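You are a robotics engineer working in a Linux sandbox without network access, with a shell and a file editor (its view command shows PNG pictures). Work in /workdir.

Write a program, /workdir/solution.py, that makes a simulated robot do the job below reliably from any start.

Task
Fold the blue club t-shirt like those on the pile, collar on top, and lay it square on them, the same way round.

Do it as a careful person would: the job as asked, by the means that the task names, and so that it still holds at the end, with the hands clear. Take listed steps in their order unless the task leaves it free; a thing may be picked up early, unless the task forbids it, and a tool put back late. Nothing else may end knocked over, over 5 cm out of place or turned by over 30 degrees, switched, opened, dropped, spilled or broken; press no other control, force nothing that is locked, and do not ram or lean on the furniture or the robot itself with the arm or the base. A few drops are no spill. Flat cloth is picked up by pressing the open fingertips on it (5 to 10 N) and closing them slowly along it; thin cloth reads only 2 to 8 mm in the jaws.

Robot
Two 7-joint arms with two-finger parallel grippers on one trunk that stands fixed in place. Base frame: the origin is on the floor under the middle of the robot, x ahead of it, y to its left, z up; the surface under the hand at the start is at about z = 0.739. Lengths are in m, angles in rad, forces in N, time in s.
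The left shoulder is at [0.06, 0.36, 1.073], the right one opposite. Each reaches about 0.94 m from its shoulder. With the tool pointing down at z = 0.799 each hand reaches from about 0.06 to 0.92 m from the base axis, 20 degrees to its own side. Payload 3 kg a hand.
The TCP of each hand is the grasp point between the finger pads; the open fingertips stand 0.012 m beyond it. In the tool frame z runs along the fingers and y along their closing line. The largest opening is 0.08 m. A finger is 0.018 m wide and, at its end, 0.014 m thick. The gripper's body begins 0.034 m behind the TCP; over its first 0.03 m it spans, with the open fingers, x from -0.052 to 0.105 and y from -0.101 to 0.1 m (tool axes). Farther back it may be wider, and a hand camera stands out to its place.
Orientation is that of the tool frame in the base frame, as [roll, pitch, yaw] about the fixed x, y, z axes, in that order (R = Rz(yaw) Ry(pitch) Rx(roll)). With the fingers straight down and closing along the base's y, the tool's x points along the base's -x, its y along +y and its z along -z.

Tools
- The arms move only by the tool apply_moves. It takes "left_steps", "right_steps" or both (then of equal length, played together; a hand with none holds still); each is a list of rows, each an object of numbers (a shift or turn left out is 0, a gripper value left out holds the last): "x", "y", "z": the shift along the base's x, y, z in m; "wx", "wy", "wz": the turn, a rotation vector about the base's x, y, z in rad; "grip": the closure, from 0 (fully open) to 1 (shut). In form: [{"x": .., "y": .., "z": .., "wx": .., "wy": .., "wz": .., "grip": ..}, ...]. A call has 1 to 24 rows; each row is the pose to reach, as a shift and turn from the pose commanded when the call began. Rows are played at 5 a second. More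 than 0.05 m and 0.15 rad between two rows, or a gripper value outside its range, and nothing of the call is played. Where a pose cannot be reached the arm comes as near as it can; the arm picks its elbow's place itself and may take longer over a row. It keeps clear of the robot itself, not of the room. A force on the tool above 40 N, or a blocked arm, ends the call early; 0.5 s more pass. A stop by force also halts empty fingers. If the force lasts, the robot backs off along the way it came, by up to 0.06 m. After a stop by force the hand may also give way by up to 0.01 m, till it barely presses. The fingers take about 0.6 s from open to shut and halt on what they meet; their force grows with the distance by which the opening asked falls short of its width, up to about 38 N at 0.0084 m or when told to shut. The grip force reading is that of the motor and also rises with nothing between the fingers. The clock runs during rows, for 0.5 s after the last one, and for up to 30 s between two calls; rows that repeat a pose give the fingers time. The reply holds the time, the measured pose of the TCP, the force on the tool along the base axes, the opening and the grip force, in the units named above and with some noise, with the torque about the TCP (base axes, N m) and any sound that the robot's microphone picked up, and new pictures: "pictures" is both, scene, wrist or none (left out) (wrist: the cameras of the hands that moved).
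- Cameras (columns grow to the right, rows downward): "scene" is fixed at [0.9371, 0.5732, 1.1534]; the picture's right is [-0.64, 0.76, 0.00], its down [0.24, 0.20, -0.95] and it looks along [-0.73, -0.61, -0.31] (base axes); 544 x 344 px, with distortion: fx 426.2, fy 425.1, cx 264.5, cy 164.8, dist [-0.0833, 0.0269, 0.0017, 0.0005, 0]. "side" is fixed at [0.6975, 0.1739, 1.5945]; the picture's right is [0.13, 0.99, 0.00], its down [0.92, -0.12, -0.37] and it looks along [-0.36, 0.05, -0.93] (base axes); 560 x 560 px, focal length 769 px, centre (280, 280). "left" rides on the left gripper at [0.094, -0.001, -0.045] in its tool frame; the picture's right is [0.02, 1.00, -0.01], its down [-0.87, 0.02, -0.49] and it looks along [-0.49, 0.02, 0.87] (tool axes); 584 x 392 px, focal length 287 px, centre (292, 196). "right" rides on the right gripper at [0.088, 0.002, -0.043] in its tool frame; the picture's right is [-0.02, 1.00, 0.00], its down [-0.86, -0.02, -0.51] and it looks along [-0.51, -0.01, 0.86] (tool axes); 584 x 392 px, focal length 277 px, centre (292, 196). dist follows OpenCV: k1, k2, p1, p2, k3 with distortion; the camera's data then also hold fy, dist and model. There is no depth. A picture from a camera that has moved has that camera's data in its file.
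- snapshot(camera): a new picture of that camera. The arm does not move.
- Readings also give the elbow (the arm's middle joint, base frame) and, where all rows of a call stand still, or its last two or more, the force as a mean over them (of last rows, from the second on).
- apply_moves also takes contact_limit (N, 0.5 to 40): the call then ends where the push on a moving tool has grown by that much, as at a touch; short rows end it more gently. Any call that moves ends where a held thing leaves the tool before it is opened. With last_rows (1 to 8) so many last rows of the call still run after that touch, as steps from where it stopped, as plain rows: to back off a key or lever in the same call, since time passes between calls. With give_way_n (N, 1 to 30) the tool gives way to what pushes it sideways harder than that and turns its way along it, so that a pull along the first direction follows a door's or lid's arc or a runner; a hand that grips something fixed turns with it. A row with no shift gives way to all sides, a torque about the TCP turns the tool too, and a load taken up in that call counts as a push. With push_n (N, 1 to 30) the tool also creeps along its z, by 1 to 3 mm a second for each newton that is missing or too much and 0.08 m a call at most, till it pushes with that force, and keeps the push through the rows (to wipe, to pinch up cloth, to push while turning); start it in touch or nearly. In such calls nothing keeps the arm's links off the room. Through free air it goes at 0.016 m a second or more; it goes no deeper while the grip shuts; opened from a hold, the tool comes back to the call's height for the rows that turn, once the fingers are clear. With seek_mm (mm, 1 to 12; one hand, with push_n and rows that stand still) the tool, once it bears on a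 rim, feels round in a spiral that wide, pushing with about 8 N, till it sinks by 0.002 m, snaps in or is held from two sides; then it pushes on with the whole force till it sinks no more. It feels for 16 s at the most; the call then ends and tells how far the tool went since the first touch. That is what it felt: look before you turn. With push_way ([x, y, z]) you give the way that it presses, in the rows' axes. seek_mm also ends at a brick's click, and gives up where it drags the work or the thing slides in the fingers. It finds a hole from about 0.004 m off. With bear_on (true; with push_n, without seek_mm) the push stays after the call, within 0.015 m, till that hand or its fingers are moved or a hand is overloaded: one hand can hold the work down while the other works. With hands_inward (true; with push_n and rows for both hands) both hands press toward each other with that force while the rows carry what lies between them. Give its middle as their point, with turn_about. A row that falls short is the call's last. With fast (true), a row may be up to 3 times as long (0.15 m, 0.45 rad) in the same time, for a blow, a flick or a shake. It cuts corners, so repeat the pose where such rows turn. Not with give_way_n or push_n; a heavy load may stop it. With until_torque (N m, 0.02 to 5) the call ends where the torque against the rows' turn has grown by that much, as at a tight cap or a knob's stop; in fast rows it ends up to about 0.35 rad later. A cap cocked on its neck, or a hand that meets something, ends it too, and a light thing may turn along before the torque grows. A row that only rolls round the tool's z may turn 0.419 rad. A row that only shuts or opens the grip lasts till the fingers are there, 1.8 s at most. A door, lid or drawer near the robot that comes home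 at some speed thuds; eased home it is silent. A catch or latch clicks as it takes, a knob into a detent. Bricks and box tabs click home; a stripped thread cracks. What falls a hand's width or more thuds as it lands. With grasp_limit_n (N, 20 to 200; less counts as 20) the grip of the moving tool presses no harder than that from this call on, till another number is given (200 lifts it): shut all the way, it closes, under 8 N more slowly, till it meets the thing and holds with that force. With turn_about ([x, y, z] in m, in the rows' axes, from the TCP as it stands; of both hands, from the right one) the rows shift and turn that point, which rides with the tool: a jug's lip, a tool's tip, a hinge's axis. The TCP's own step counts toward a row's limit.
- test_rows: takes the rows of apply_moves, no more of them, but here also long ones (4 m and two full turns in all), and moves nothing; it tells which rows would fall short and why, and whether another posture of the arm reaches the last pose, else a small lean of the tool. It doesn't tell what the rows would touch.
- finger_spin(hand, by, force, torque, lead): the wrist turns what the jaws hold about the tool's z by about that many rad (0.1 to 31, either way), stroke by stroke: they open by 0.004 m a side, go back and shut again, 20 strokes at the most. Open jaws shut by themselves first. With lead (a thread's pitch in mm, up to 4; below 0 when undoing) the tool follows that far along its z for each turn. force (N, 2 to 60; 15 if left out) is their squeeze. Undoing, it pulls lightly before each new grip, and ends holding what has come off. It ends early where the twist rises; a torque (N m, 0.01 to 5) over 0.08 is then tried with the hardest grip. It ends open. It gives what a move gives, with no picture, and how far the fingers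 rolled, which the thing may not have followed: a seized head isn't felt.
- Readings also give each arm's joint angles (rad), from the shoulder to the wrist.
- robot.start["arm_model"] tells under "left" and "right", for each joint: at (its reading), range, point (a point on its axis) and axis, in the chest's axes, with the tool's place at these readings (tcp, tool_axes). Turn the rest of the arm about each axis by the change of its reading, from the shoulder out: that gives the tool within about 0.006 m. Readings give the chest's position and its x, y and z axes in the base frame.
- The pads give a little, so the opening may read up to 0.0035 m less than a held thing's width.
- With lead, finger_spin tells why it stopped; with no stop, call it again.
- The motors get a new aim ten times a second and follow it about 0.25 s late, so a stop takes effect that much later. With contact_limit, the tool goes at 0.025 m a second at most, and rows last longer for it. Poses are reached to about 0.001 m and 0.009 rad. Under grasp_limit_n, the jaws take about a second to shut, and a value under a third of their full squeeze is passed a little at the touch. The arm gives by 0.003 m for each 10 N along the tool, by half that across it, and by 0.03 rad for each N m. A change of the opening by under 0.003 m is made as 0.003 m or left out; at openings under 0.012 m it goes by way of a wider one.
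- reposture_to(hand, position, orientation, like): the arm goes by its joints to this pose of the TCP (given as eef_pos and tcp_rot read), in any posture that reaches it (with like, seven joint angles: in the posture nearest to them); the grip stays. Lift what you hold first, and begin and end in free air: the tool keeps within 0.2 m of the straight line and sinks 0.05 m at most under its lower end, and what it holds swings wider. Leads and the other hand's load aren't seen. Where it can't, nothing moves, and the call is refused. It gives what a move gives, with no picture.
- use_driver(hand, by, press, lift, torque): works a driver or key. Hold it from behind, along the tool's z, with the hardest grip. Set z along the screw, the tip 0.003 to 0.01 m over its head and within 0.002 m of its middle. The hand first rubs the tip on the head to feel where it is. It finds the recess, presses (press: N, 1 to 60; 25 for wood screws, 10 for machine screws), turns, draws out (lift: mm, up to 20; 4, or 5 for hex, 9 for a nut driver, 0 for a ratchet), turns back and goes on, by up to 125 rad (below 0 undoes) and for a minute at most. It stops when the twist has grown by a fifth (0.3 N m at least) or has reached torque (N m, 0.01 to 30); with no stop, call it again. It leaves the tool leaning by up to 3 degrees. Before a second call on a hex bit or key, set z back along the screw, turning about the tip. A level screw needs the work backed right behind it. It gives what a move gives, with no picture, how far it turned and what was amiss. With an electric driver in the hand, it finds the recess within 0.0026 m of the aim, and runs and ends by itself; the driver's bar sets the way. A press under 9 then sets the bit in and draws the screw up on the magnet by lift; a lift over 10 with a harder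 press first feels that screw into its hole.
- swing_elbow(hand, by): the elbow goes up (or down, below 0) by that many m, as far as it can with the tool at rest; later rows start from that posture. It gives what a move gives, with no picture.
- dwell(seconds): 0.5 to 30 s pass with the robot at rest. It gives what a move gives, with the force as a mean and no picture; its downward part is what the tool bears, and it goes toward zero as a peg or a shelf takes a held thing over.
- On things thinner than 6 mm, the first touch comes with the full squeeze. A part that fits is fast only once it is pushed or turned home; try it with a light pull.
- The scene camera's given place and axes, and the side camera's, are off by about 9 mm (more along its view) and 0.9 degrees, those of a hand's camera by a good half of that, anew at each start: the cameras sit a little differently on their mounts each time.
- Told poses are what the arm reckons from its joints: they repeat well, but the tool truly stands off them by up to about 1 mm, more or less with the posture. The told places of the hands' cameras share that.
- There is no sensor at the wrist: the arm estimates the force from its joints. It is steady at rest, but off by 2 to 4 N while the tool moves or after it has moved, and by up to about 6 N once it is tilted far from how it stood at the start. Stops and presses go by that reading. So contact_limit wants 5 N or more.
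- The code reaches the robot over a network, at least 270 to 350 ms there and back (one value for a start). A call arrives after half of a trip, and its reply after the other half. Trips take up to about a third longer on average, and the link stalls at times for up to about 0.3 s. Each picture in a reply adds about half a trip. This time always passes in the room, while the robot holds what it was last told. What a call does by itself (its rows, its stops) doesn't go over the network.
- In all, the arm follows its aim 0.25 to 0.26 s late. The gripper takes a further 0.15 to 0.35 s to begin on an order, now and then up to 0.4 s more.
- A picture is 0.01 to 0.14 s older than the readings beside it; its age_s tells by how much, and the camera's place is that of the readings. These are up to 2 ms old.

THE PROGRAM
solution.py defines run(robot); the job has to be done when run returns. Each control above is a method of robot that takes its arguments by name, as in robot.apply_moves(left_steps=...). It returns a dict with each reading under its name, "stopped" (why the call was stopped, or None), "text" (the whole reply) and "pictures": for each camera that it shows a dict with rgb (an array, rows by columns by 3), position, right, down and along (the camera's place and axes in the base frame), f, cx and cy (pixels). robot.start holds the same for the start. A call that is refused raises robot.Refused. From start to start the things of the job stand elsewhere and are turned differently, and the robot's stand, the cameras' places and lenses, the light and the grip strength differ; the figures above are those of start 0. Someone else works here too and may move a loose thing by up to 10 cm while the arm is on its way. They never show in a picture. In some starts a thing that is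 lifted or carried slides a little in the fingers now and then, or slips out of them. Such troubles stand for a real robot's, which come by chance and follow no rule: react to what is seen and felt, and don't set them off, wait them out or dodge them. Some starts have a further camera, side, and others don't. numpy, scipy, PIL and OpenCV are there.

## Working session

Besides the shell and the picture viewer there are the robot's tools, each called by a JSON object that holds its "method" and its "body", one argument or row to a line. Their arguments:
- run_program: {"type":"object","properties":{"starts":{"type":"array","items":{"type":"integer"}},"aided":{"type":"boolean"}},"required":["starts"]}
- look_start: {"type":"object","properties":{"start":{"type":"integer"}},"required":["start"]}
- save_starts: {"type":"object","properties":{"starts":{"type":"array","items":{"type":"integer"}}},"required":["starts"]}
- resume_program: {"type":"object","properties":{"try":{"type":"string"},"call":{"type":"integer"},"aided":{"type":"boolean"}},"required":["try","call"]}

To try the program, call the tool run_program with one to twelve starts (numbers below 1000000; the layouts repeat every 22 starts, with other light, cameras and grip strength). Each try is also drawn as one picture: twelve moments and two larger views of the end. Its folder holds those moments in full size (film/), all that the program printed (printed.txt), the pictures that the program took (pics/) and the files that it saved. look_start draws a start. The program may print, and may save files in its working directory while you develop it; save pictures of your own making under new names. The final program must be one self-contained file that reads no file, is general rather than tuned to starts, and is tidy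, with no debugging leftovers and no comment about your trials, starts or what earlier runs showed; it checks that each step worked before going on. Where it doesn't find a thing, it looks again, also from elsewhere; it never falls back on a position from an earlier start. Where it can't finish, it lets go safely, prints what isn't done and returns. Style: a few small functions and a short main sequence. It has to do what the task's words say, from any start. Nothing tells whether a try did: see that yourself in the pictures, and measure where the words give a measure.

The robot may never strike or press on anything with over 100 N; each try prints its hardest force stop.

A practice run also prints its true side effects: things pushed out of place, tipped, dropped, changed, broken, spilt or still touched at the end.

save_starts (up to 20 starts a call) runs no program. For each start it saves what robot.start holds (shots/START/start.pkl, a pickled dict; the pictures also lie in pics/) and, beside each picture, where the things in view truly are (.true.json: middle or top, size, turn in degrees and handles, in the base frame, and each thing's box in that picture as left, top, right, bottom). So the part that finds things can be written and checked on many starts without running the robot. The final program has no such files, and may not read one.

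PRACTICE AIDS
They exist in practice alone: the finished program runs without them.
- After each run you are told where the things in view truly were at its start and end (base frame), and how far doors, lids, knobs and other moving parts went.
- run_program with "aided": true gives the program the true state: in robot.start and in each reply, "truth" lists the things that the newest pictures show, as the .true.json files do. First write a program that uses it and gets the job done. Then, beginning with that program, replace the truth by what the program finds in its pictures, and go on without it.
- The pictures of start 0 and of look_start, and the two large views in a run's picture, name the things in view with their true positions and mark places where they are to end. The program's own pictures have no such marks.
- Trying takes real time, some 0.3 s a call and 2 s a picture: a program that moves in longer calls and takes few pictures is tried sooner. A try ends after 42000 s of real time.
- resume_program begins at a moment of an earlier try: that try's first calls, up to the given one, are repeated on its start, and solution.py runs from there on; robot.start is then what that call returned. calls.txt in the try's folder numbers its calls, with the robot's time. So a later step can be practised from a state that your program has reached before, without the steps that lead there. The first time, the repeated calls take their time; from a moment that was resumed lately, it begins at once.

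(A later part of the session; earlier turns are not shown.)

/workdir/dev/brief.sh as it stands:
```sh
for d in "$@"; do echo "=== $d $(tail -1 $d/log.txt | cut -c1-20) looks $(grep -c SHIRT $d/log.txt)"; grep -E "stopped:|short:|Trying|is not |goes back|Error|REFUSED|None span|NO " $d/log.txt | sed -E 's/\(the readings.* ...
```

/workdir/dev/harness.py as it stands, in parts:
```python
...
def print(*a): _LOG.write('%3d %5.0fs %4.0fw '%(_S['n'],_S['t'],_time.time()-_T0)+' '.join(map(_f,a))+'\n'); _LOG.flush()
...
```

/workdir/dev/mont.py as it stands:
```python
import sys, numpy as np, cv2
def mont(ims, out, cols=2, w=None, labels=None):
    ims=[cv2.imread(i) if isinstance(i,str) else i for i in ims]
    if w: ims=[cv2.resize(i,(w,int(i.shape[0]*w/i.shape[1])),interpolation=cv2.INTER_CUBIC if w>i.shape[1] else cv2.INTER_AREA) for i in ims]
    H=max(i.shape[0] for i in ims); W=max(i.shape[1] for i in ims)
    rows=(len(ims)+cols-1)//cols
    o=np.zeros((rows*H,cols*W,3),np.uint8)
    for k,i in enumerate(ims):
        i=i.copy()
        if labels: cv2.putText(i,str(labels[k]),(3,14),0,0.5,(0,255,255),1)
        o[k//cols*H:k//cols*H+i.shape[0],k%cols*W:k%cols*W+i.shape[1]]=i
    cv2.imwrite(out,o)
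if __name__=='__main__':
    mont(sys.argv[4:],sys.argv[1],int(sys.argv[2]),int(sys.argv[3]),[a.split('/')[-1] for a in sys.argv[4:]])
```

```bash
cd /workdir; N=8 sh dev/brief.sh runs/026*; grep -H STACK runs/026*/log.txt | cut -c10-200
```

```text
=== runs/026_start0 495  1294s 6595w END looks 25
330 NO SHIRT
365 Trying again: a pinch found no cloth
    if _time.time()-_T0>WALL and name=='snapshot': raise RuntimeError('wall limit')
RuntimeError: wall limit
=== runs/026_start1 438  1146s 5595w END looks 19
201 NO SHIRT
=== runs/026_start11 504  1264s 6582w END looks 21
    if _time.time()-_T0>WALL and name=='snapshot': raise RuntimeError('wall limit')
RuntimeError: wall limit
=== runs/026_start19 499  1292s 6562w END looks 22
128 short: test_rows left  (row 2: meet the other arm; short by 0.062 m and 0.192 rad
135 lay None span 0.324
199 Trying again: a pinch found no cloth
340 NO SHIRT
431 stopped: stopped in row 18 (right hand): the force on the tool passed its limit at 55 N 
436 Trying again: stopped in row 18 (right hand): the force on the tool passed its limit at 55 N 
    if _time.time()-_T0>WALL and name=='snapshot': raise RuntimeError('wall limit')
RuntimeError: wall limit
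=== runs/026_start2 378   994s 4731w END looks 15
=== runs/026_start21 537  1410s 6551w END looks 23
413 NO SHIRT
448 Trying again: a pinch found no cloth
    if _time.time()-_T0>WALL and name=='snapshot': raise RuntimeError('wall limit')
RuntimeError: wall limit
=== runs/026_start4 181   454s 2180w END looks 6
=== runs/026_start5 255   653s 3076w END looks 10
=== runs/026_start6 493  1352s 6543w END looks 25
173 NO SHIRT
207 Trying again: a pinch found no cloth
444 REFUSED apply_moves row 11 steps farther than a row can; nothing moved
444 Trying again: row 11 steps farther than a row can; nothing moved
456 REFUSED apply_moves row 11 steps farther than a row can; nothing moved
456 Trying again: row 11 steps farther than a row can; nothing moved
    if _time.time()-_T0>WALL and name=='snapshot': raise RuntimeError('wall limit')
RuntimeError: wall limit
=== runs/026_start7 223   536s 2432w END looks 8
=== runs/026_start8 424  1040s 4786w END looks 16
171 stopped: stopped in row 5 (left hand): the held thing left the tool
=== runs/026_start9 519  1356s 6547w END looks 23
    if _time.time()-_T0>WALL and name=='snapshot': raise RuntimeError('wall limit')
RuntimeError: wall limit
start0/log.txt:315   815s 4539w STACK False -0.120 0.132 -0.107 0.132 [P[(0.023,0.008) 6]] [0.076]
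start1/log.txt:186   464s 2507w STACK False -0.111 0.156 -0.138 0.127 [P[(0.043,0.009) 5]] [0.088]
start1/log.txt:415  1094s 5459w STACK True -0.114 0.132 -0.120 0.109 [P[(0.036,-0.007) -1]] [0.074]
start19/log.txt:325   823s 4203w STACK False -0.122 0.150 -0.135 0.129 [P[(0.042,-0.013) 6]] [0.081]
start2/log.txt:344   918s 4607w STACK True -0.120 0.138 -0.122 0.124 [P[(0.027,-0.000) 3]] [0.079]
start21/log.txt:398  1045s 5092w STACK False -0.128 0.130 -0.127 0.115 [P[(0.021,-0.016) -4]] [0.081]
start4/log.txt:147   379s 1969w STACK True -0.122 0.134 -0.110 0.118 [P[(0.025,0.009) 6]] [0.075]
start5/log.txt:232   595s 2969w STACK True -0.127 0.126 -0.124 0.107 [P[(0.014,-0.010) 1]] [0.076]
start6/log.txt:158   427s 2382w STACK False -0.131 0.130 -0.147 0.120 [P[(0.023,-0.026) -4]] [0.075]
start7/log.txt:178   440s 2304w STACK True -0.113 0.131 -0.114 0.109 [P[(0.032,-0.002) -3]] [0.082]
start8/log.txt:357   899s 4556w STACK True -0.117 0.131 -0.120 0.123 [P[(0.026,-0.001) -4]] [0.081]
```

```bash
cd /workdir && cat > dev/seq.py <<'EOF'
import sys,re
for d in sys.argv[1:]:
    out=[]
    for l in open(d+'/log.txt'):
        m=re.search(r'> (\w+)',l)
        if m: out.append({'push_pile':'p','draw_out':'d','spread':'S','fold_sides':'F','halve_onto_pile':'H','put_down':'!','pick_off_pile':'O','return_pile':'R'}.get(m.group(1),'?'))
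        m=re.search(r'taut ([\d.]+)',l)
        if m and out[-1]=='S': out[-1]='S%02.0f'%(100*float(m.group(1)))
        if 'SHIRT (' in l: out.append(' %s:'%l.split()[0])
    print(d[5:],''.join(out))
EOF
python3 dev/seq.py runs/026*; cat dev/looks.py
```

```text
026_start0  28:pd 55:d 71:d 87:d 103:d 119:d 135:d 151:d 167:d 183:d 199:S55 223:S51 245:S31 264:F 285:Hp 299:Od 346:p! 372:d 388:d 404:S51 425:S31 445:F 466:d 482:d
026_start1  27:d 43:d 59:S55 86:S50 107:S31 126:F 145:Hpp 170:Od 218:pd 245:d 261:d 277:S55 302:S51 326:S31 346:S31 365:F 385:Hp 399:Rpp
026_start11  27:pd 54:d 70:S55 96:S38 123:S47 152:S48 180:S33 201:S31 221:d 237:d 253:S55 279:S34 299:S49 325:d 341:S55 365:S37 389:S47 417:S55 445:S50 472:S31 491:d
026_start19  27:d 43:d 59:d 75:S51 102:S33 126:F 156:Hpp 181:p! 209:d 226:S55 252:S39 273:F 295:Hp 309:Od 357:pd 384:d 400:d 416:S55!d 443:d 459:S55 481:S49
026_start2  27:d 43:d 59:S55 85:S47 112:S31 135:S55 161:S55 188:S31 210:d 226:S48 249:S31 271:S31 294:F 314:Hp 328:Rppp
026_start21  27:d 46:d 65:d 84:d 103:S30 123:S32 145:S51 170:S36 191:S55 221:S50 245:d 261:S49 285:S31 305:S31 325:F 346:Hppp 382:Od 429:p! 455:d 472:S55 498:S50 521:S31
026_start4  27:d 43:d 59:S32 79:F 99:Hpp 131:Rppp
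026_start5  27:d 43:d 59:d 75:d 91:S55 117:S49 140:S31 161:F 180:Hppp 216:Rppp
026_start6  28:d 44:d 60:S50 84:S31 104:F 127:Hp 141:Od 189:p! 214:d 230:d 246:S55 270:S34 293:S32 314:d 331:d 347:S51 368:d 384:S51 408:d 424:d 440:S! 452:S! 464:d 480:d
026_start7  28:pd 55:d 71:d 87:S50 108:S31 127:F 147:Hp 161:Rpppp
026_start8  28:pd 56:d 73:S55 99:S51 120:S31 142:S55 165:S51 186:S31 208:d 224:S55 245:S51 265:S31 288:S31 307:F 327:Hp 341:Rpppppp
026_start9  27:pd 54:d 70:S55 93:S51 115:S31 137:S55 165:S31 187:S55 209:d 225:S55 246:S48 266:S31 288:S55 308:S50 329:S31 350:d 366:S55 392:S50 412:S31 433:S50 458:S32 480:S51 506:d
import sys,glob,pickle,re
sys.path.insert(0,'/workdir/dev')
from mont import mont
exec(''.join(open(f'/workdir/src/{f}.py').read() for f in ('a_rig','b_see')))
# usage: looks.py cols px halfsize files...
cols,px,half=int(sys.argv[1]),int(sys.argv[2]),float(sys.argv[3]); ims=[];lab=[]
for f in sys.argv[4:]:
    d=pickle.load(open(f,'rb')); s=np.linspace(half,-half,px); GRID=d['at']+np.add.outer(s,1j*s)
    im=np.nan_to_num(top_view(d['pic'],d['z']+(0.008 if 'shirt' in f else 0.042))).astype('u1')[...,::-1].copy()
    P=lambda z:(int((half-(z-d['at']).imag)/2/half*px),int((half-(z-d['at']).real)/2/half*px))
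    for c in d.get('corners',[]): cv2.circle(im,P(c),1,(255,255,255),-1)
    for t in d['truth'] or []:
        if 'own_corners' in t:
            for q,c in zip(t['own_corners']+[t['neck']],[(0,0,255),(0,0,255),(0,255,0),(0,255,0),(0,255,255)]): cv2.circle(im,P(complex(*q[:2])),3,c,1)
            if 'pile' in f or px>=400: cv2.polylines(im,[np.array([P(complex(*q[:2])) for q in t['corners']])],True,(255,255,255),1)
        elif 'pile' in f and t['name'].startswith('fold'):
            cv2.polylines(im,[np.array([P(complex(*t['centre'][:2])+np.exp(1j*np.radians(t['yaw']))*(a*.1075+b*.122j)) for a,b in ((1,1),(1,-1),(-1,-1),(-1,1))])],True,(255,0,255),1)
    ims.append(im); lab.append(re.sub(r'.*start(\d+)/look(\d+).*',r'\1:\2',f))
mont(ims,'/workdir/v/m.png',cols,None,lab)
```

```bash
cd /workdir && python3 dev/looks.py 4 380 0.19 runs/026*/look*_stack_pile.pkl; cp v/m.png v/m1.png; cat dev/mont.py dev/ends.py; ls runs/026_start4 runs/026_start4/film
```

```text
import sys, numpy as np, cv2
def mont(ims, out, cols=2, w=None, labels=None):
    ims=[cv2.imread(i) if isinstance(i,str) else i for i in ims]
    if w: ims=[cv2.resize(i,(w,int(i.shape[0]*w/i.shape[1])),interpolation=cv2.INTER_CUBIC if w>i.shape[1] else cv2.INTER_AREA) for i in ims]
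    H=max(i.shape[0] for i in ims); W=max(i.shape[1] for i in ims)
    rows=(len(ims)+cols-1)//cols
    o=np.zeros((rows*H,cols*W,3),np.uint8)
    for k,i in enumerate(ims):
        i=i.copy()
        if labels: cv2.putText(i,str(labels[k]),(3,14),0,0.5,(0,255,255),1)
        o[k//cols*H:k//cols*H+i.shape[0],k%cols*W:k%cols*W+i.shape[1]]=i
    cv2.imwrite(out,o)
if __name__=='__main__':
    mont(sys.argv[4:],sys.argv[1],int(sys.argv[2]),int(sys.argv[3]),[a.split('/')[-1] for a in sys.argv[4:]])
import sys,cv2
sys.path.insert(0,'dev')
from mont import mont
mont([cv2.imread(d+'/film.png')[600:] for d in sys.argv[3:]],'v/e.png',int(sys.argv[1]),int(sys.argv[2]),[d[5:] for d in sys.argv[3:]])
runs/026_start4:
calls.txt
film
film.png
joints.txt
log.txt
look021_pile.pkl
look027_shirt.pkl
look043_shirt.pkl
look059_shirt.pkl
look079_shirt.pkl
look099_shirt.pkl
look117_pile.pkl
look128_pile.pkl
look131_shirt.pkl
look146_stack_pile.pkl
look158_pile.pkl
look169_pile.pkl
look180_pile.pkl
pics
printed.txt
side146_stack.png
solution.py
state027.pkl
state043.pkl
state059.pkl
state079.pkl
state099.pkl
state117.pkl
state128.pkl
state131.pkl
state146.pkl
state158.pkl
state169.pkl
state180.pkl

runs/026_start4/film:
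00_0s.png
01_26s.png
02_45s.png
03_72s.png
04_99s.png
05_128s.png
06_166s.png
07_204s.png
08_257s.png
09_322s.png
10_380s.png
11_454s.png
```

View /workdir/v/m1.png

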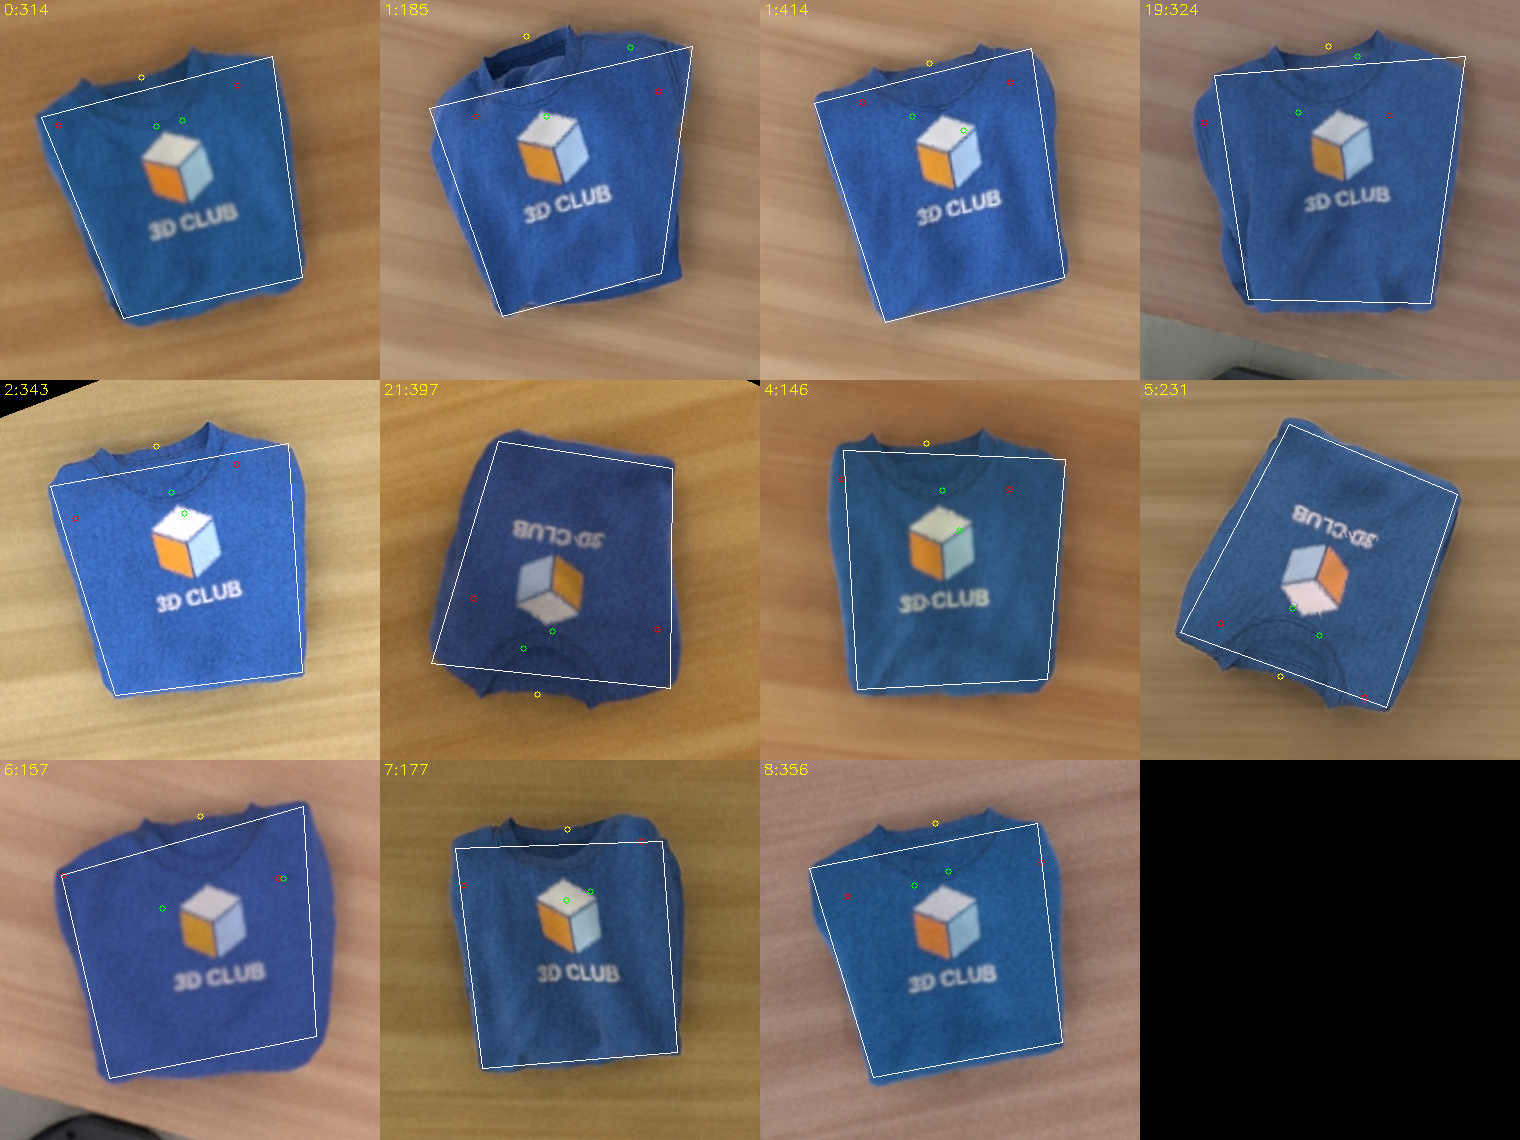

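```bash
cd /workdir && L=""; for p in 0:299 1:170 1:399 19:309 2:328 21:382 4:131 5:216 6:141 7:161 8:341 19:181; do L="$L runs/026_start${p%:*}/look${p#*:}_shirt.pkl"; done; python3 dev/looks.py 4 380 0.285 $L; python3 dev/mont.py v/s.png 4 400 runs/026*/side*_stack.png
```

```text
(no output)
```

View /workdir/v/m.png

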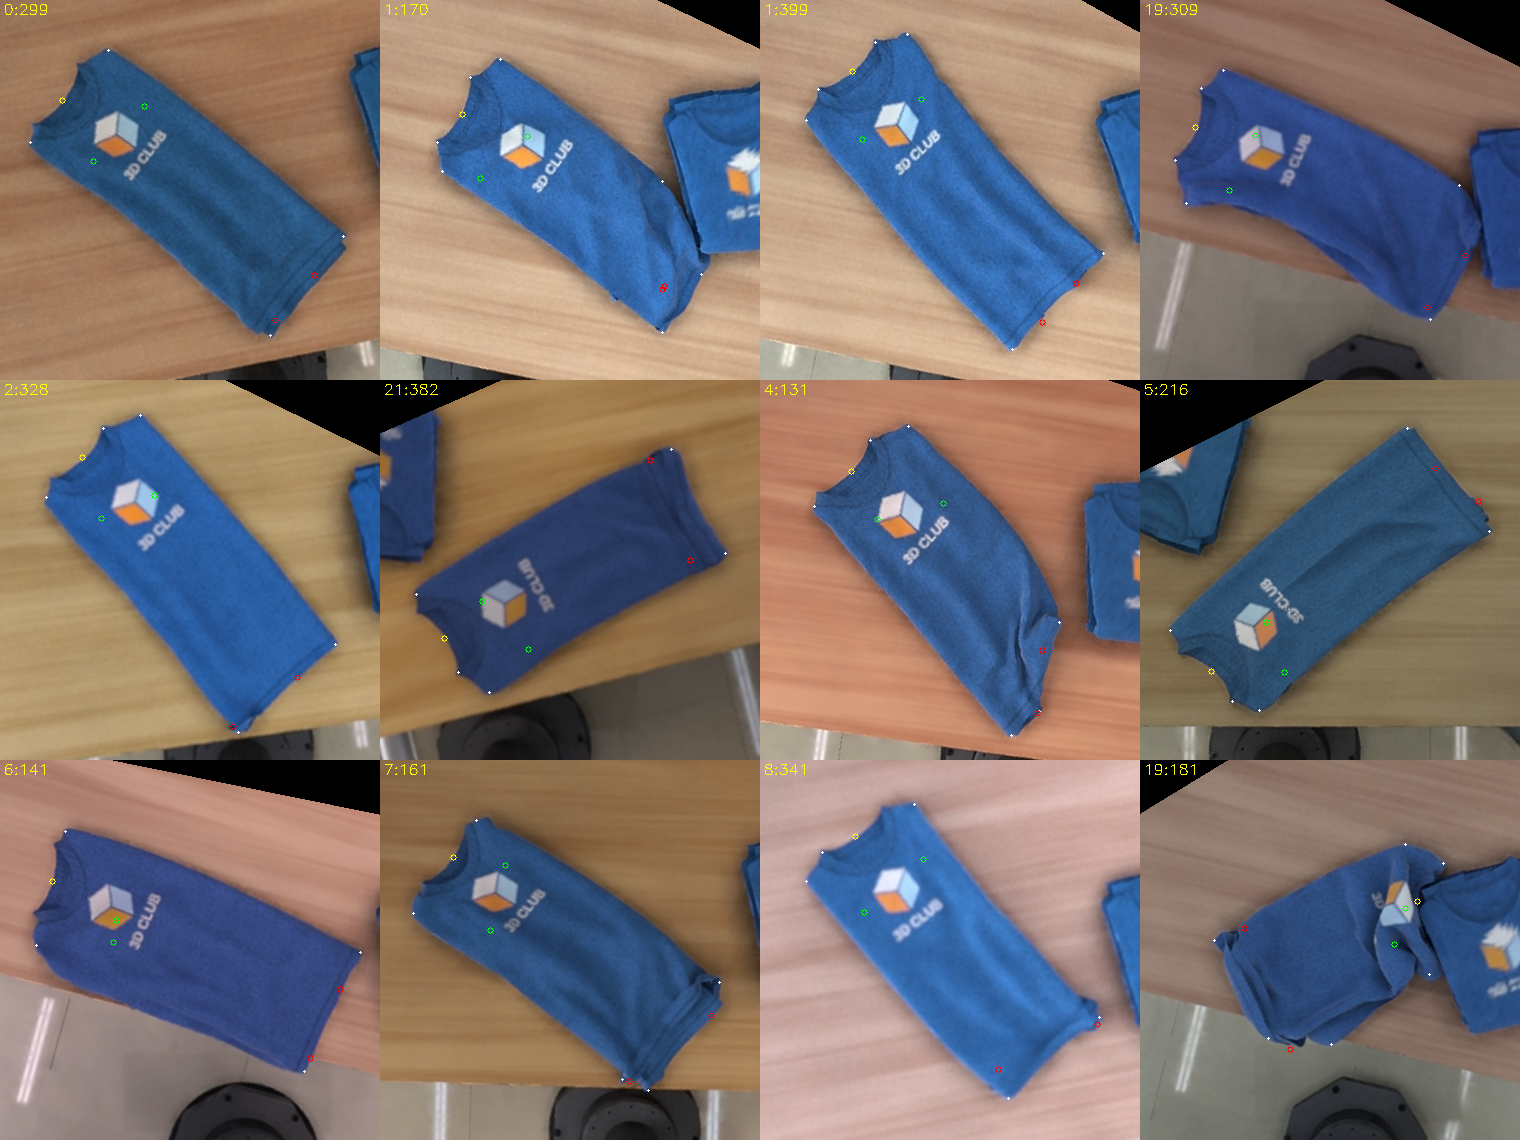

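```bash
cd /workdir && python3 - <<'EOF'
import cv2
print(cv2.imread('runs/026_start4/film.png').shape)
EOF
python3 dev/ends.py 2 800 runs/026_start1 runs/026_start2 runs/026_start4 runs/026_start5 runs/026_start7 runs/026_start8
```

```text
(1000, 1280, 3)
```

View /workdir/v/e.png

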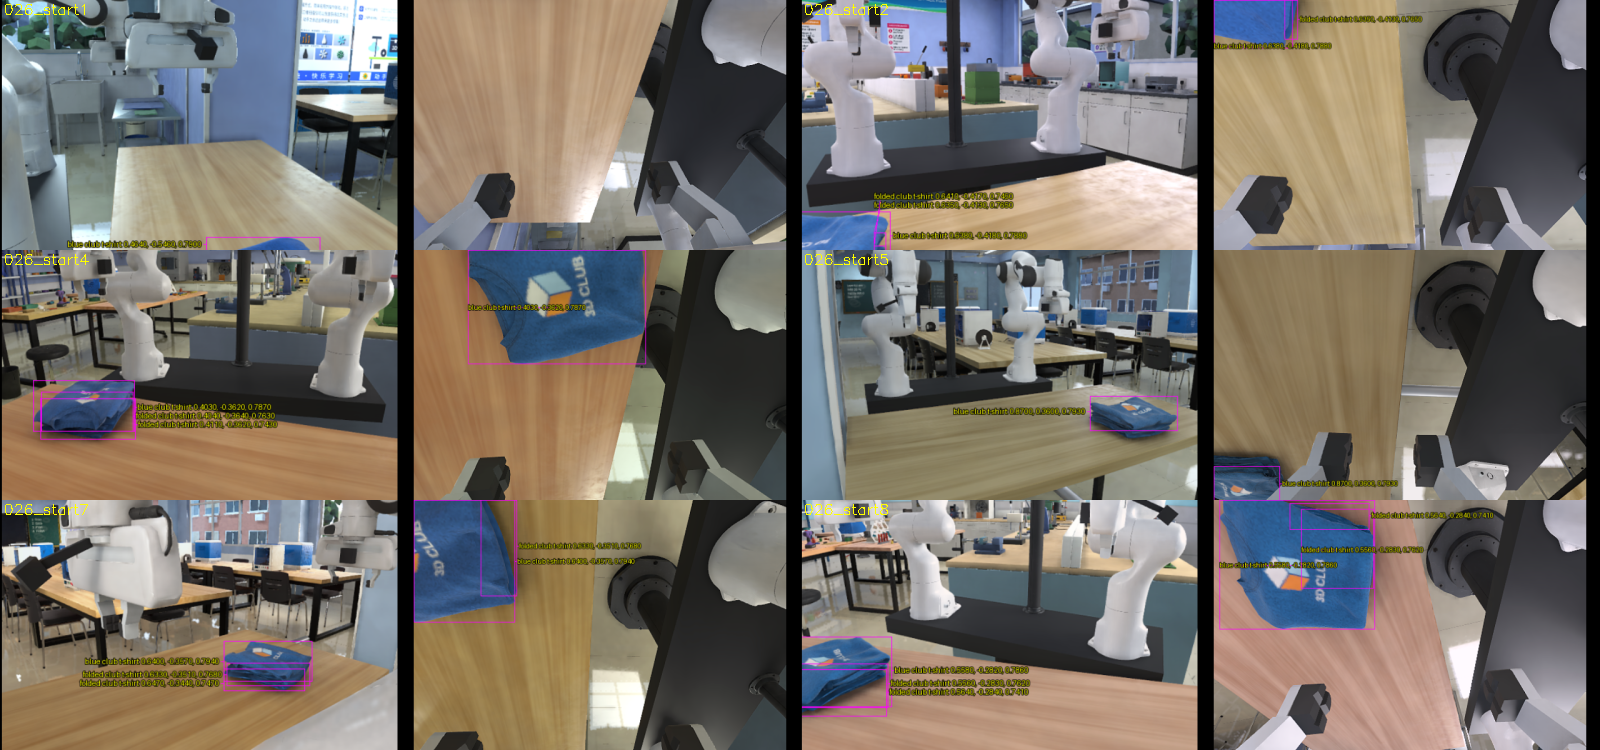

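```bash
cd /workdir && python3 - <<'EOF'
import pickle,glob
for i,f in enumerate(sorted(glob.glob('runs/026*/look*_stack_pile.pkl'))):
    d=pickle.load(open(f,'rb'))
    for t in d['truth']:
        if i==0: print(t)
    t=[t for t in d['truth'] if 'own_corners' in t][0]
    print(f[5:26],t.get('size'),t.get('yaw'),round(t['top_z']-d['z'],3),len(d['truth']))
EOF
L=$(ls runs/026_start9/look*_shirt.pkl | tail -21); python3 dev/looks.py 7 228 0.34 $L
```

```text
{'name': 'blue club t-shirt', 'centre': [0.666, -0.158, 0.794], 'corners': [[0.735, -0.015, 0.798], [0.534, -0.097, 0.789], [0.575, -0.276, 0.793], [0.796, -0.246, 0.781]], 'top_z': 0.815, 'own_corners': [[0.727, -0.032, 0.768], [0.767, -0.211, 0.786], [0.726, -0.13, 0.786], [0.732, -0.156, 0.804]], 'lies_open': 0.3, 'neck': [0.775, -0.115, 0.779]}
026_start0/look314_st None None 0.076 1
026_start1/look185_st None None 0.088 1
026_start1/look414_st None None 0.074 1
026_start19/look324_s None None 0.081 1
026_start2/look343_st None None 0.079 1
026_start21/look397_s None None 0.081 1
026_start4/look146_st None None 0.075 1
026_start5/look231_st None None 0.076 1
026_start6/look157_st None None 0.075 1
026_start7/look177_st None None 0.082 1
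026_start8/look356_st None None 0.081 1
```

View /workdir/v/m.png

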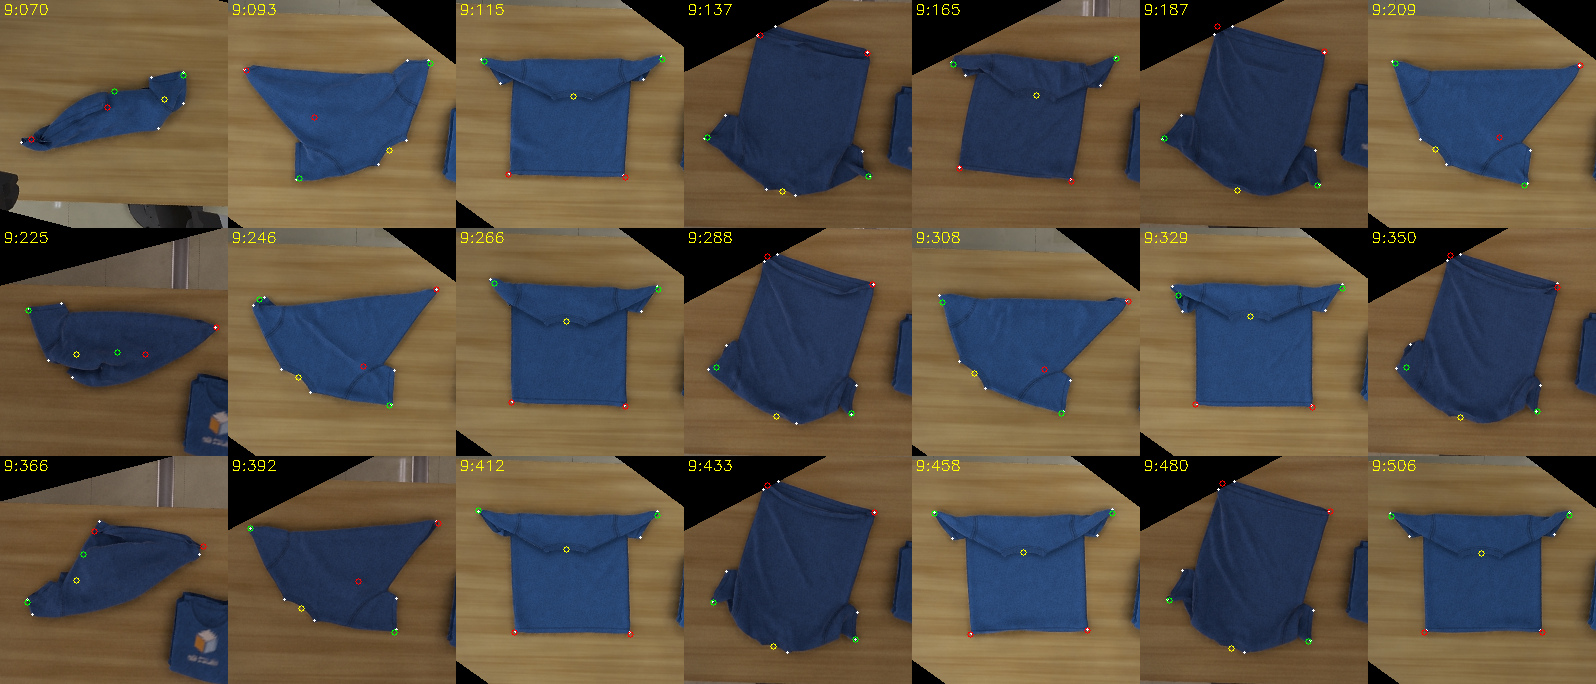

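```bash
cd /workdir && sed -n '/^115/,/^165/p' runs/026_start9/log.txt | cut -c1-200; L="$(ls runs/026_start2/look*_shirt.pkl | sed -n 5,13p) $(ls runs/026_start8/look*_shirt.pkl | sed -n 5,14p) $(ls runs/026_start21/look*_shirt.pkl | sed -n 5,13p)"; python3 dev/looks.py 7 228 0.34 $L
```

```text
115   279s 1498w SHIRT (0.649,0.006) area 0.130 up False hem 0.407 long 0.570 open None strip None 0.730
115   279s 1498w > spread
117   283s 1501w   lay Lay[(0.800,-0.100) line -15 back 165 [0.438 0.528]] span 0.310
122   294s 1589w   pinch {l:[(0.485,0.173) 0.025 -1.593 -0.120] r:[(0.478,-0.142) 0.025 1.549 -0.120]} {l:[3.400 30.700] r:[3.900 31.100]} [0.015 0.015]
124   299s 1644w   taut 0.310 {l:[3.400 30.900] r:[3.600 31.100]}
126   307s 1741w   = [(0.840,0.050) (0.760,-0.250)]
137   332s 1763w SHIRT (0.624,-0.056) area 0.167 up False hem 6.362 long 0.549 open None strip None 0.930
137   332s 1763w > spread
139   336s 1766w   lay Lay[(0.800,0.000) line 0 back 180 [0.404 0.494]] span 0.469
145   352s 1887w   pinch {l:[(0.552,0.204) 0.025 -1.796 -0.120] r:[(0.446,-0.258) 0.025 1.346 -0.120]} {l:[3.100 29.900] r:[3.400 31.000]} [0.014 0.013]
150   360s 1977w   taut 0.550 {l:[3.100 28.900] r:[3.400 30.700]}
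151   360s 1983w   lay Lay[(0.800,0.000) line 0 back 180 [0.330 0.420]] span 0.550
154   370s 2100w   = [(0.800,0.275) (0.800,-0.275)]
165   397s 2119w SHIRT (0.670,-0.027) area 0.127 up False hem 0.405 long 0.568 open None strip None 0.720
```

View /workdir/v/m.png

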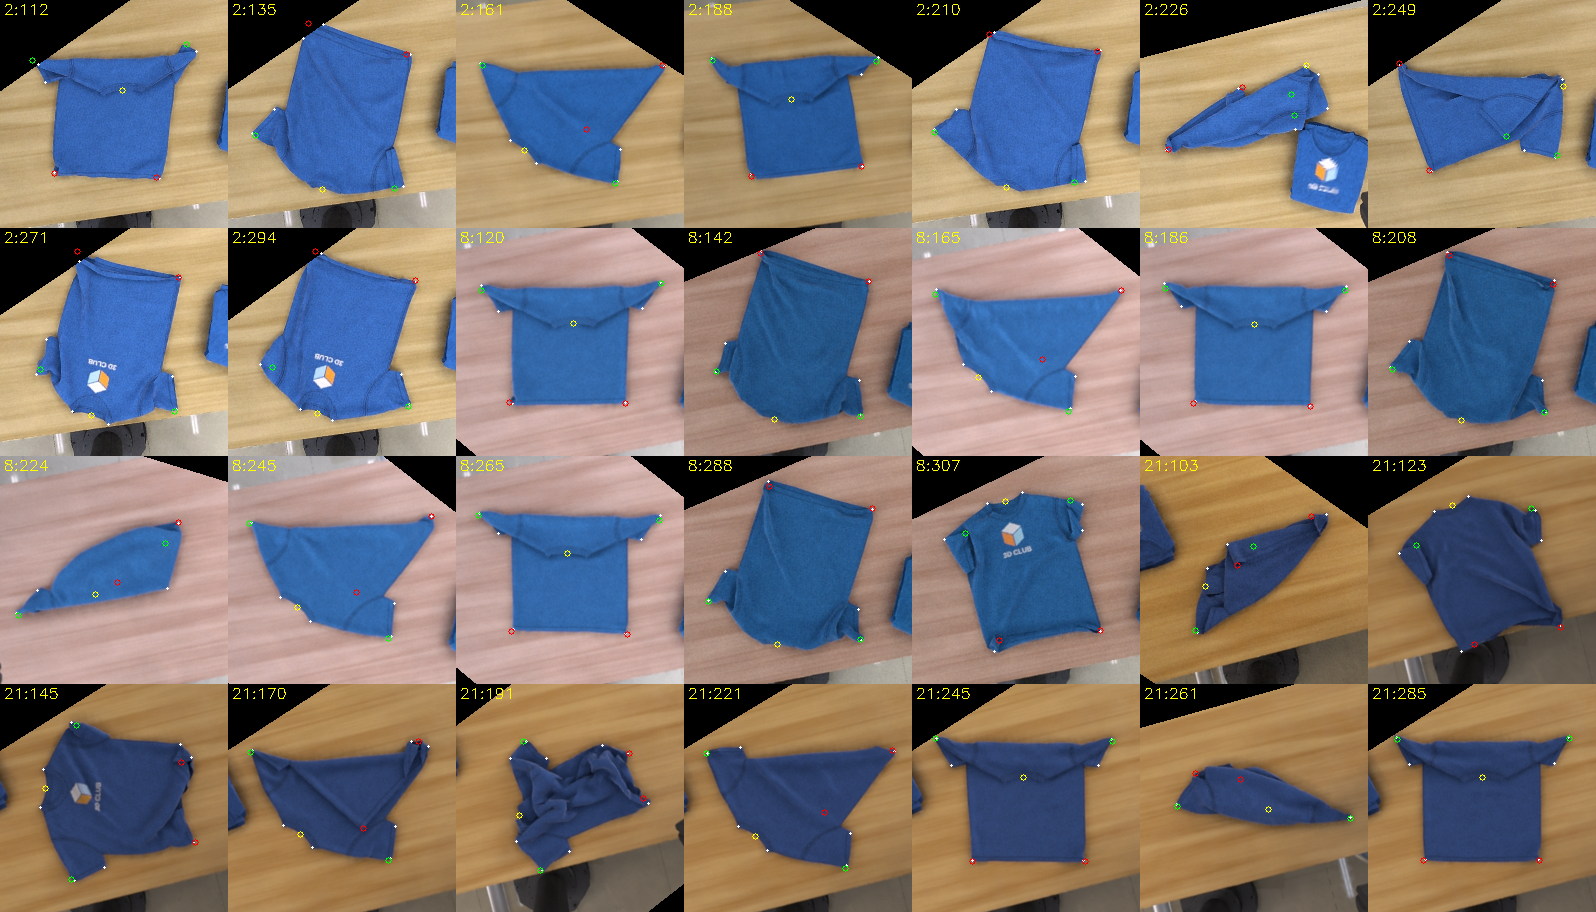

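```bash
cd /workdir && grep -A2 -E '^(142|288).*SHIRT' runs/026_start8/log.txt | cut -c1-150; L="$(ls runs/026_start11/look*_shirt.pkl | sed -n 3,21p) $(ls runs/026_start6/look*_shirt.pkl | sed -n '5p;11,25p')"; python3 dev/looks.py 7 228 0.34 $L
```

```text
142   354s 1944w SHIRT (0.618,-0.060) area 0.165 up False hem 0.736 long 0.571 open None strip None 0.910
142   354s 1944w > spread
144   358s 1947w   lay Lay[(0.800,0.000) line 0 back 180 [0.389 0.479]] span 0.491
--
288   718s 3710w SHIRT (0.622,-0.049) area 0.164 up False hem 1.359 long 0.560 open None strip None 0.910
288   718s 3710w > spread
290   722s 3712w   lay Lay[(0.440,-0.050) line 10 back 10 [0.438 0.528]] span 0.296
```

View /workdir/v/m.png

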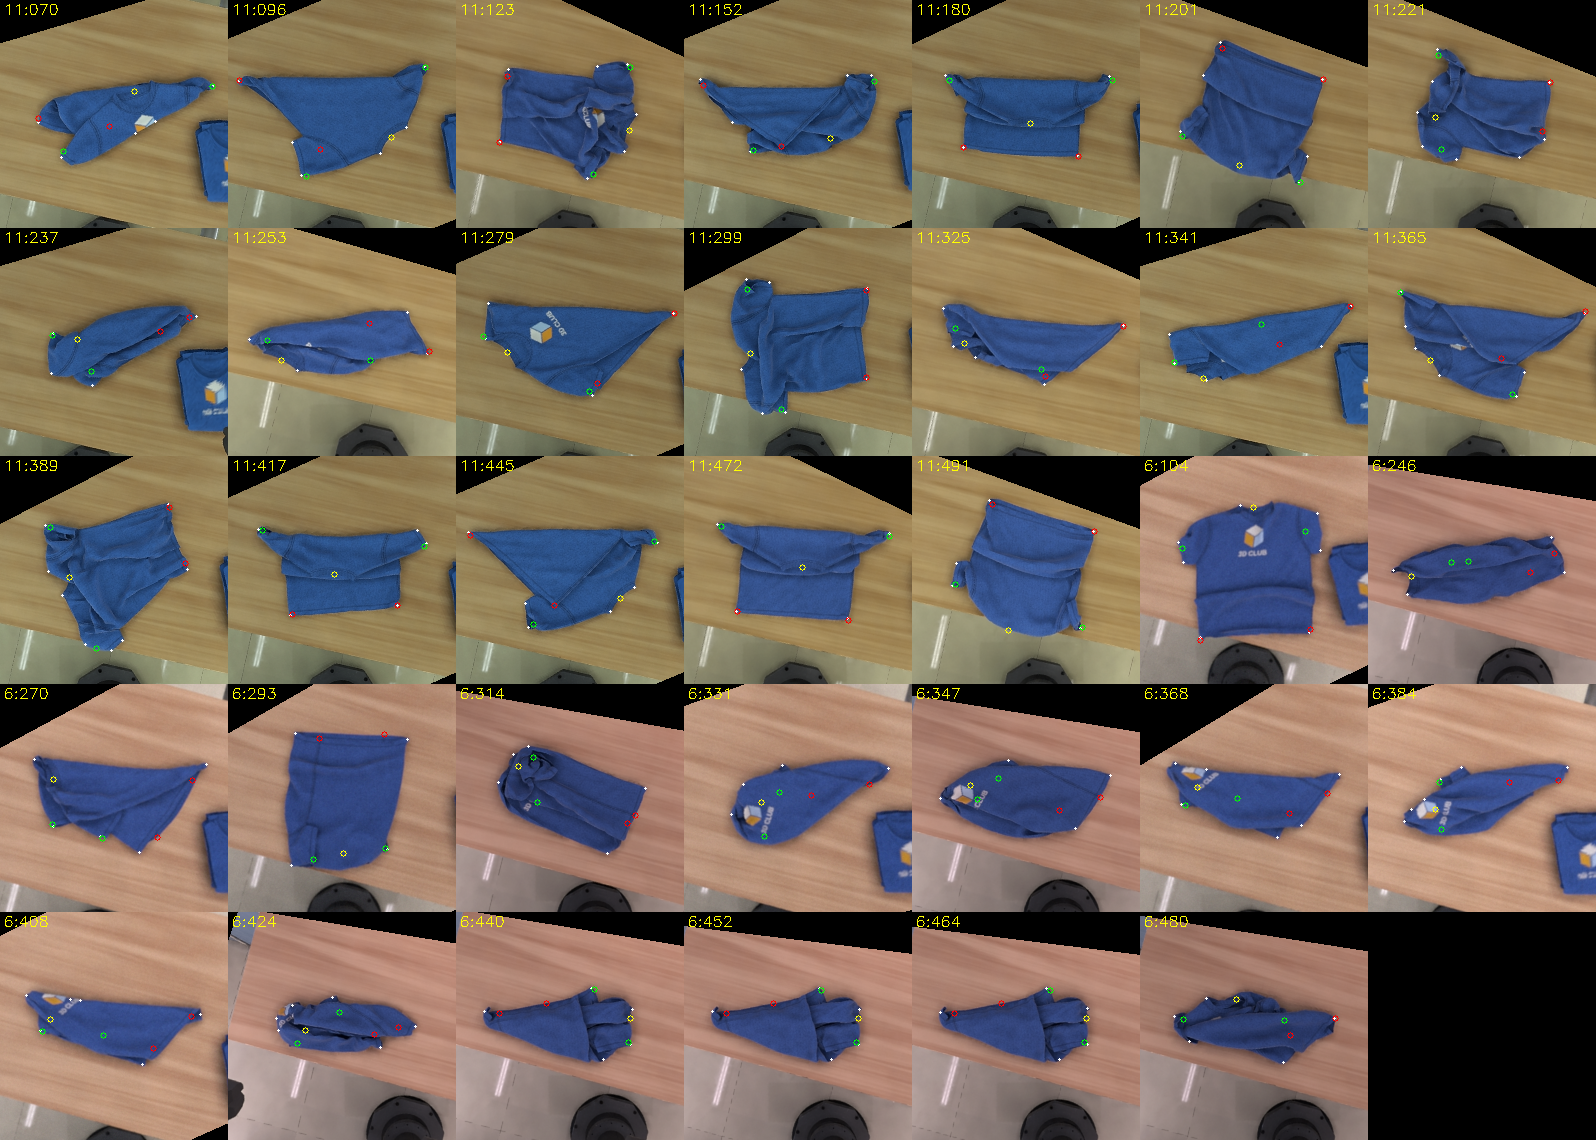

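```bash
cd /workdir && c() { sed -n "/^ *$2 /,/^ *$3 /p" runs/026_start$1/log.txt | sed -E 's/ +[0-9]+s +[0-9]+w//' | cut -c1-190; echo; }; c 1 126 186; c 19 126 181; c 4 79 131; c 6 440 452; c 19 416 436; grep -E '^4(2[5-9]|3[01])' runs/026_start19/joints.txt
```

```text
126 SHIRT (0.644,0.124) area 0.170 up True hem 2.342 long 0.570 open P[(0.856,0.026) 159] strip None 0.950
126 > fold_sides
128   lay Lay[(0.519,0.148) line -50 back -50 [-0.035 0.385]] span 0.401
133   pinch {l:[(0.430,0.109) 0.025 -0.415 0.000] r:[(0.793,-0.052) 0.025 2.927 0.120]} {l:[3.600 23.300] r:[2.400 23.100]} [0.014 0.016]
134   taut 0.401 {l:[3.600 22.900] r:[2.200 23.200]}
137   = True
145 SHIRT (0.605,0.084) area 0.084 up True hem 26.764 long 0.479 open None strip [P[(0.592,0.070) 41] 0.188] 0.480
145 > halve_onto_pile
145 > push_pile
156 PILE P[(0.573,-0.176) -9] true [P[(0.572,-0.181) -7] P[(0.584,-0.185) -10]] z 0.737
156   = True
156 > push_pile
167 PILE P[(0.606,-0.317) 10] true [P[(0.605,-0.321) 10] P[(0.619,-0.320) 9]] z 0.737
167   = True
170 SHIRT (0.575,-0.063) area 0.075 up True hem 6.242 long 0.478 open None strip [P[(0.553,-0.105) 53] 0.183] 0.440
172   lay Lay[(0.514,-0.333) line 10 back 10 [0.245 0.312]] span 0.143
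177   pinch {l:[(0.488,-0.057) 0.025 -0.643 -0.360] r:[(0.617,-0.154) 0.025 2.499 -0.360]} {l:[4.100 17.000] r:[1.900 23.000]} [0.016 0.021]
180   = True
186 STACK False -0.111 0.156 -0.138 0.127 [P[(0.043,0.009) 5]] [0.088]

126 SHIRT (0.724,-0.032) area 0.128 up True hem 0.546 long 0.497 open P[(0.909,-0.029) -179] strip None 0.700
126 > fold_sides
128    short: test_rows left hand would fall short: row 2, 3 (row 2: the arm would meet the other arm; short by 0.062 m and 0.192 rad; another posture of the arm reaches the last pose)
129    short: test_rows left hand would fall short: row 2, 3 (row 2: the arm would meet the other arm; short by 0.062 m and 0.192 rad; another posture of the arm reaches the last pose)
130    short: test_rows left hand would fall short: row 2, 3 (row 2: the arm would meet the other arm; short by 0.062 m and 0.192 rad; another posture of the arm reaches the last pose)
131    short: test_rows left hand would fall short: row 2, 3 (row 2: the arm would meet the other arm; short by 0.062 m and 0.192 rad; another posture of the arm reaches the last pose)
132    short: test_rows left hand would fall short: row 2, 3 (row 2: the arm would meet the other arm; short by 0.062 m and 0.192 rad; another posture of the arm reaches the last pose)
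133    short: test_rows left hand would fall short: row 2, 3 (row 2: the arm would meet the other arm; short by 0.062 m and 0.192 rad; another posture of the arm reaches the last pose)
134    short: test_rows left hand would fall short: row 2, 3 (row 2: the arm would meet the other arm; short by 0.062 m and 0.192 rad; another posture of the arm reaches the last pose)
135    short: test_rows left hand would fall short: row 2, 3 (row 2: the arm would meet the other arm; short by 0.062 m and 0.192 rad; another posture of the arm reaches the last pose)
135   lay None span 0.324
136   lay Lay[(0.614,-0.090) line 25 back 25 [-0.035 0.385]] span 0.336
141   pinch {l:[(0.864,0.071) 0.025 -3.522 0.600] r:[(0.544,0.058) 0.025 0.020 0.000]} {l:[4.000 29.500] r:[2.600 26.700]} [0.018 0.014]
145   taut 0.397 {l:[3.500 27.900] r:[2.900 27.000]}
148   = True
156 SHIRT (0.687,-0.046) area 0.088 up True hem 4.401 long 0.451 open None strip [P[(0.673,-0.019) -62] 0.213] 0.490
156 > halve_onto_pile
156 > push_pile
167 PILE P[(0.681,-0.263) 15] true [P[(0.682,-0.266) 18] P[(0.692,-0.267) 16]] z 0.750
167   = True
167 > push_pile
178 PILE P[(0.675,-0.245) 16] true [P[(0.675,-0.248) 19] P[(0.685,-0.249) 16]] z 0.750
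178   = True
181 SHIRT (0.664,0.011) area 0.063 up True hem 5.587 long 0.372 open None strip None 0.370

 79 SHIRT (0.600,-0.038) area 0.162 up True hem 0.301 long 0.552 open P[(0.818,-0.121) 158] strip None 0.900
 79 > fold_sides
 81   lay Lay[(0.647,0.083) line -45 back 135 [-0.035 0.385]] span 0.393
 86   pinch {l:[(0.470,0.140) 0.025 -0.426 0.000] r:[(0.818,-0.023) 0.025 3.216 0.390]} {l:[3.400 19.400] r:[2.900 22.500]} [0.014 0.017]
 88   taut 0.397 {l:[3.400 19.300] r:[2.600 21.500]}
 91   = True
 99 SHIRT (0.576,0.157) area 0.095 up True hem 16.999 long 0.506 open None strip [P[(0.569,0.152) 44] 0.205] 0.530
 99 > halve_onto_pile
 99 > push_pile
117 PILE P[(0.455,-0.054) -29] true [P[(0.454,-0.058) -28] P[(0.462,-0.066) -31]] z 0.733
117   = True
117 > push_pile
128 PILE P[(0.594,-0.123) -0] true [P[(0.596,-0.122) 0] P[(0.603,-0.120) -4]] z 0.733
128   = True
131 SHIRT (0.586,0.181) area 0.084 up True hem 10.624 long 0.490 open None strip [P[(0.567,0.154) 41] 0.206] 0.470

440 SHIRT (0.709,0.200) area 0.059 up False hem 0.658 long 0.447 open None strip None 0.330
440 > spread
442   lay Lay[(0.560,-0.100) line 10 back 10 [0.340 0.528]] span 0.306
444 REFUSED apply_moves row 11 steps farther than a row can; nothing moved
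444   pinch {l:[(0.737,0.443) 0.025 -1.360 -0.120] r:[(0.785,0.137) 0.025 3.381 0.600]} {l:[39.800 0.000] r:[39.900 0.000]} [0.115 0.115]
444 > put_down
444   = []
444 Trying again: row 11 steps farther than a row can; nothing moved
452 SHIRT (0.709,0.198) area 0.059 up False hem 0.708 long 0.448 open None strip None 0.330

416 SHIRT (0.752,0.163) area 0.077 up False hem 30.339 long 0.500 open None strip None 0.430
416 > spread
418   lay Lay[(0.860,0.000) line 0 back 180 [0.280 0.495]] span 0.464
423   pinch {l:[(0.751,0.427) 0.025 -1.658 -0.120] r:[(0.710,-0.041) 0.025 1.484 -0.120]} {l:[4.800 33.900] r:[4.000 33.800]} [0.013 0.014]
428   taut 0.550 {l:[4.400 33.400] r:[4.000 34.300]}
429   lay Lay[(0.880,-0.075) line 0 back 180 [0.330 0.420]] span 0.550
431    stopped: stopped in row 18 (right hand): the force on the tool passed its limit at 55 N (the readings are from after the stop); the commanded pose is now the m
431 > put_down
433 > draw_out
436   = [(0.740,0.425)]

425 1088.5  0.580  0.246  1.245 q  0.13 -0.10  0.04  1.75  0.12  1.47 -1.41 F  -1  -0  -2 w  4.6 |  0.581 -0.246  1.244 q  0.05 -0.10  0.11  1.75  0.13  1.48 -1.42 F   1   0  -0 w  4.0
426 1089.5  0.580  0.259  1.244 q  0.12 -0.10  0.02  1.75  0.12  1.48 -1.44 F  -1  -1  -2 w  4.6 |  0.580 -0.259  1.245 q  0.04 -0.11  0.10  1.76  0.13  1.48 -1.44 F   0   0   1 w  4.0
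427 1090.5  0.580  0.270  1.244 q  0.11 -0.11  0.01  1.76  0.12  1.48 -1.46 F  -1  -2  -2 w  4.6 |  0.580 -0.271  1.244 q  0.03 -0.11  0.09  1.75  0.13  1.49 -1.46 F   1   1  -1 w  4.0
428 1091.6  0.580  0.276  1.245 q  0.11 -0.11  0.01  1.76  0.12  1.49 -1.47 F  -1  -5  -2 w  4.4 |  0.580 -0.276  1.245 q  0.03 -0.12  0.08  1.76  0.13  1.48 -1.47 F   0   2  -1 w  4.0
430 1094.3  0.550  0.202  1.170 q  0.17 -0.17  0.09  2.01  0.14  1.27 -1.35 F  -1  -4  -1 w  4.4 |  0.550 -0.351  1.169 q -0.03 -0.22 -0.00  2.07  0.13  1.31 -1.63 F   1   4  -0 w  4.0
431 1099.0  0.876  0.201  0.774 q  0.15  1.25  0.05  0.91  0.11  0.72 -1.50 F  -0  -3  -2 w  4.4 |  0.874 -0.350  0.774 q -0.02  1.22  0.03  0.93  0.12  0.82 -1.67 F   1   2   1 w  4.0
```

```bash
cd /workdir && L=""; for p in 1:126 1:145 19:126 19:156 19:273 19:295 4:079 4:099 0:445 0:466 7:127 7:147; do L="$L runs/026_start${p%:*}/look${p#*:}_shirt.pkl"; done; python3 dev/looks.py 6 266 0.34 $L
```

```text
(no output)
```

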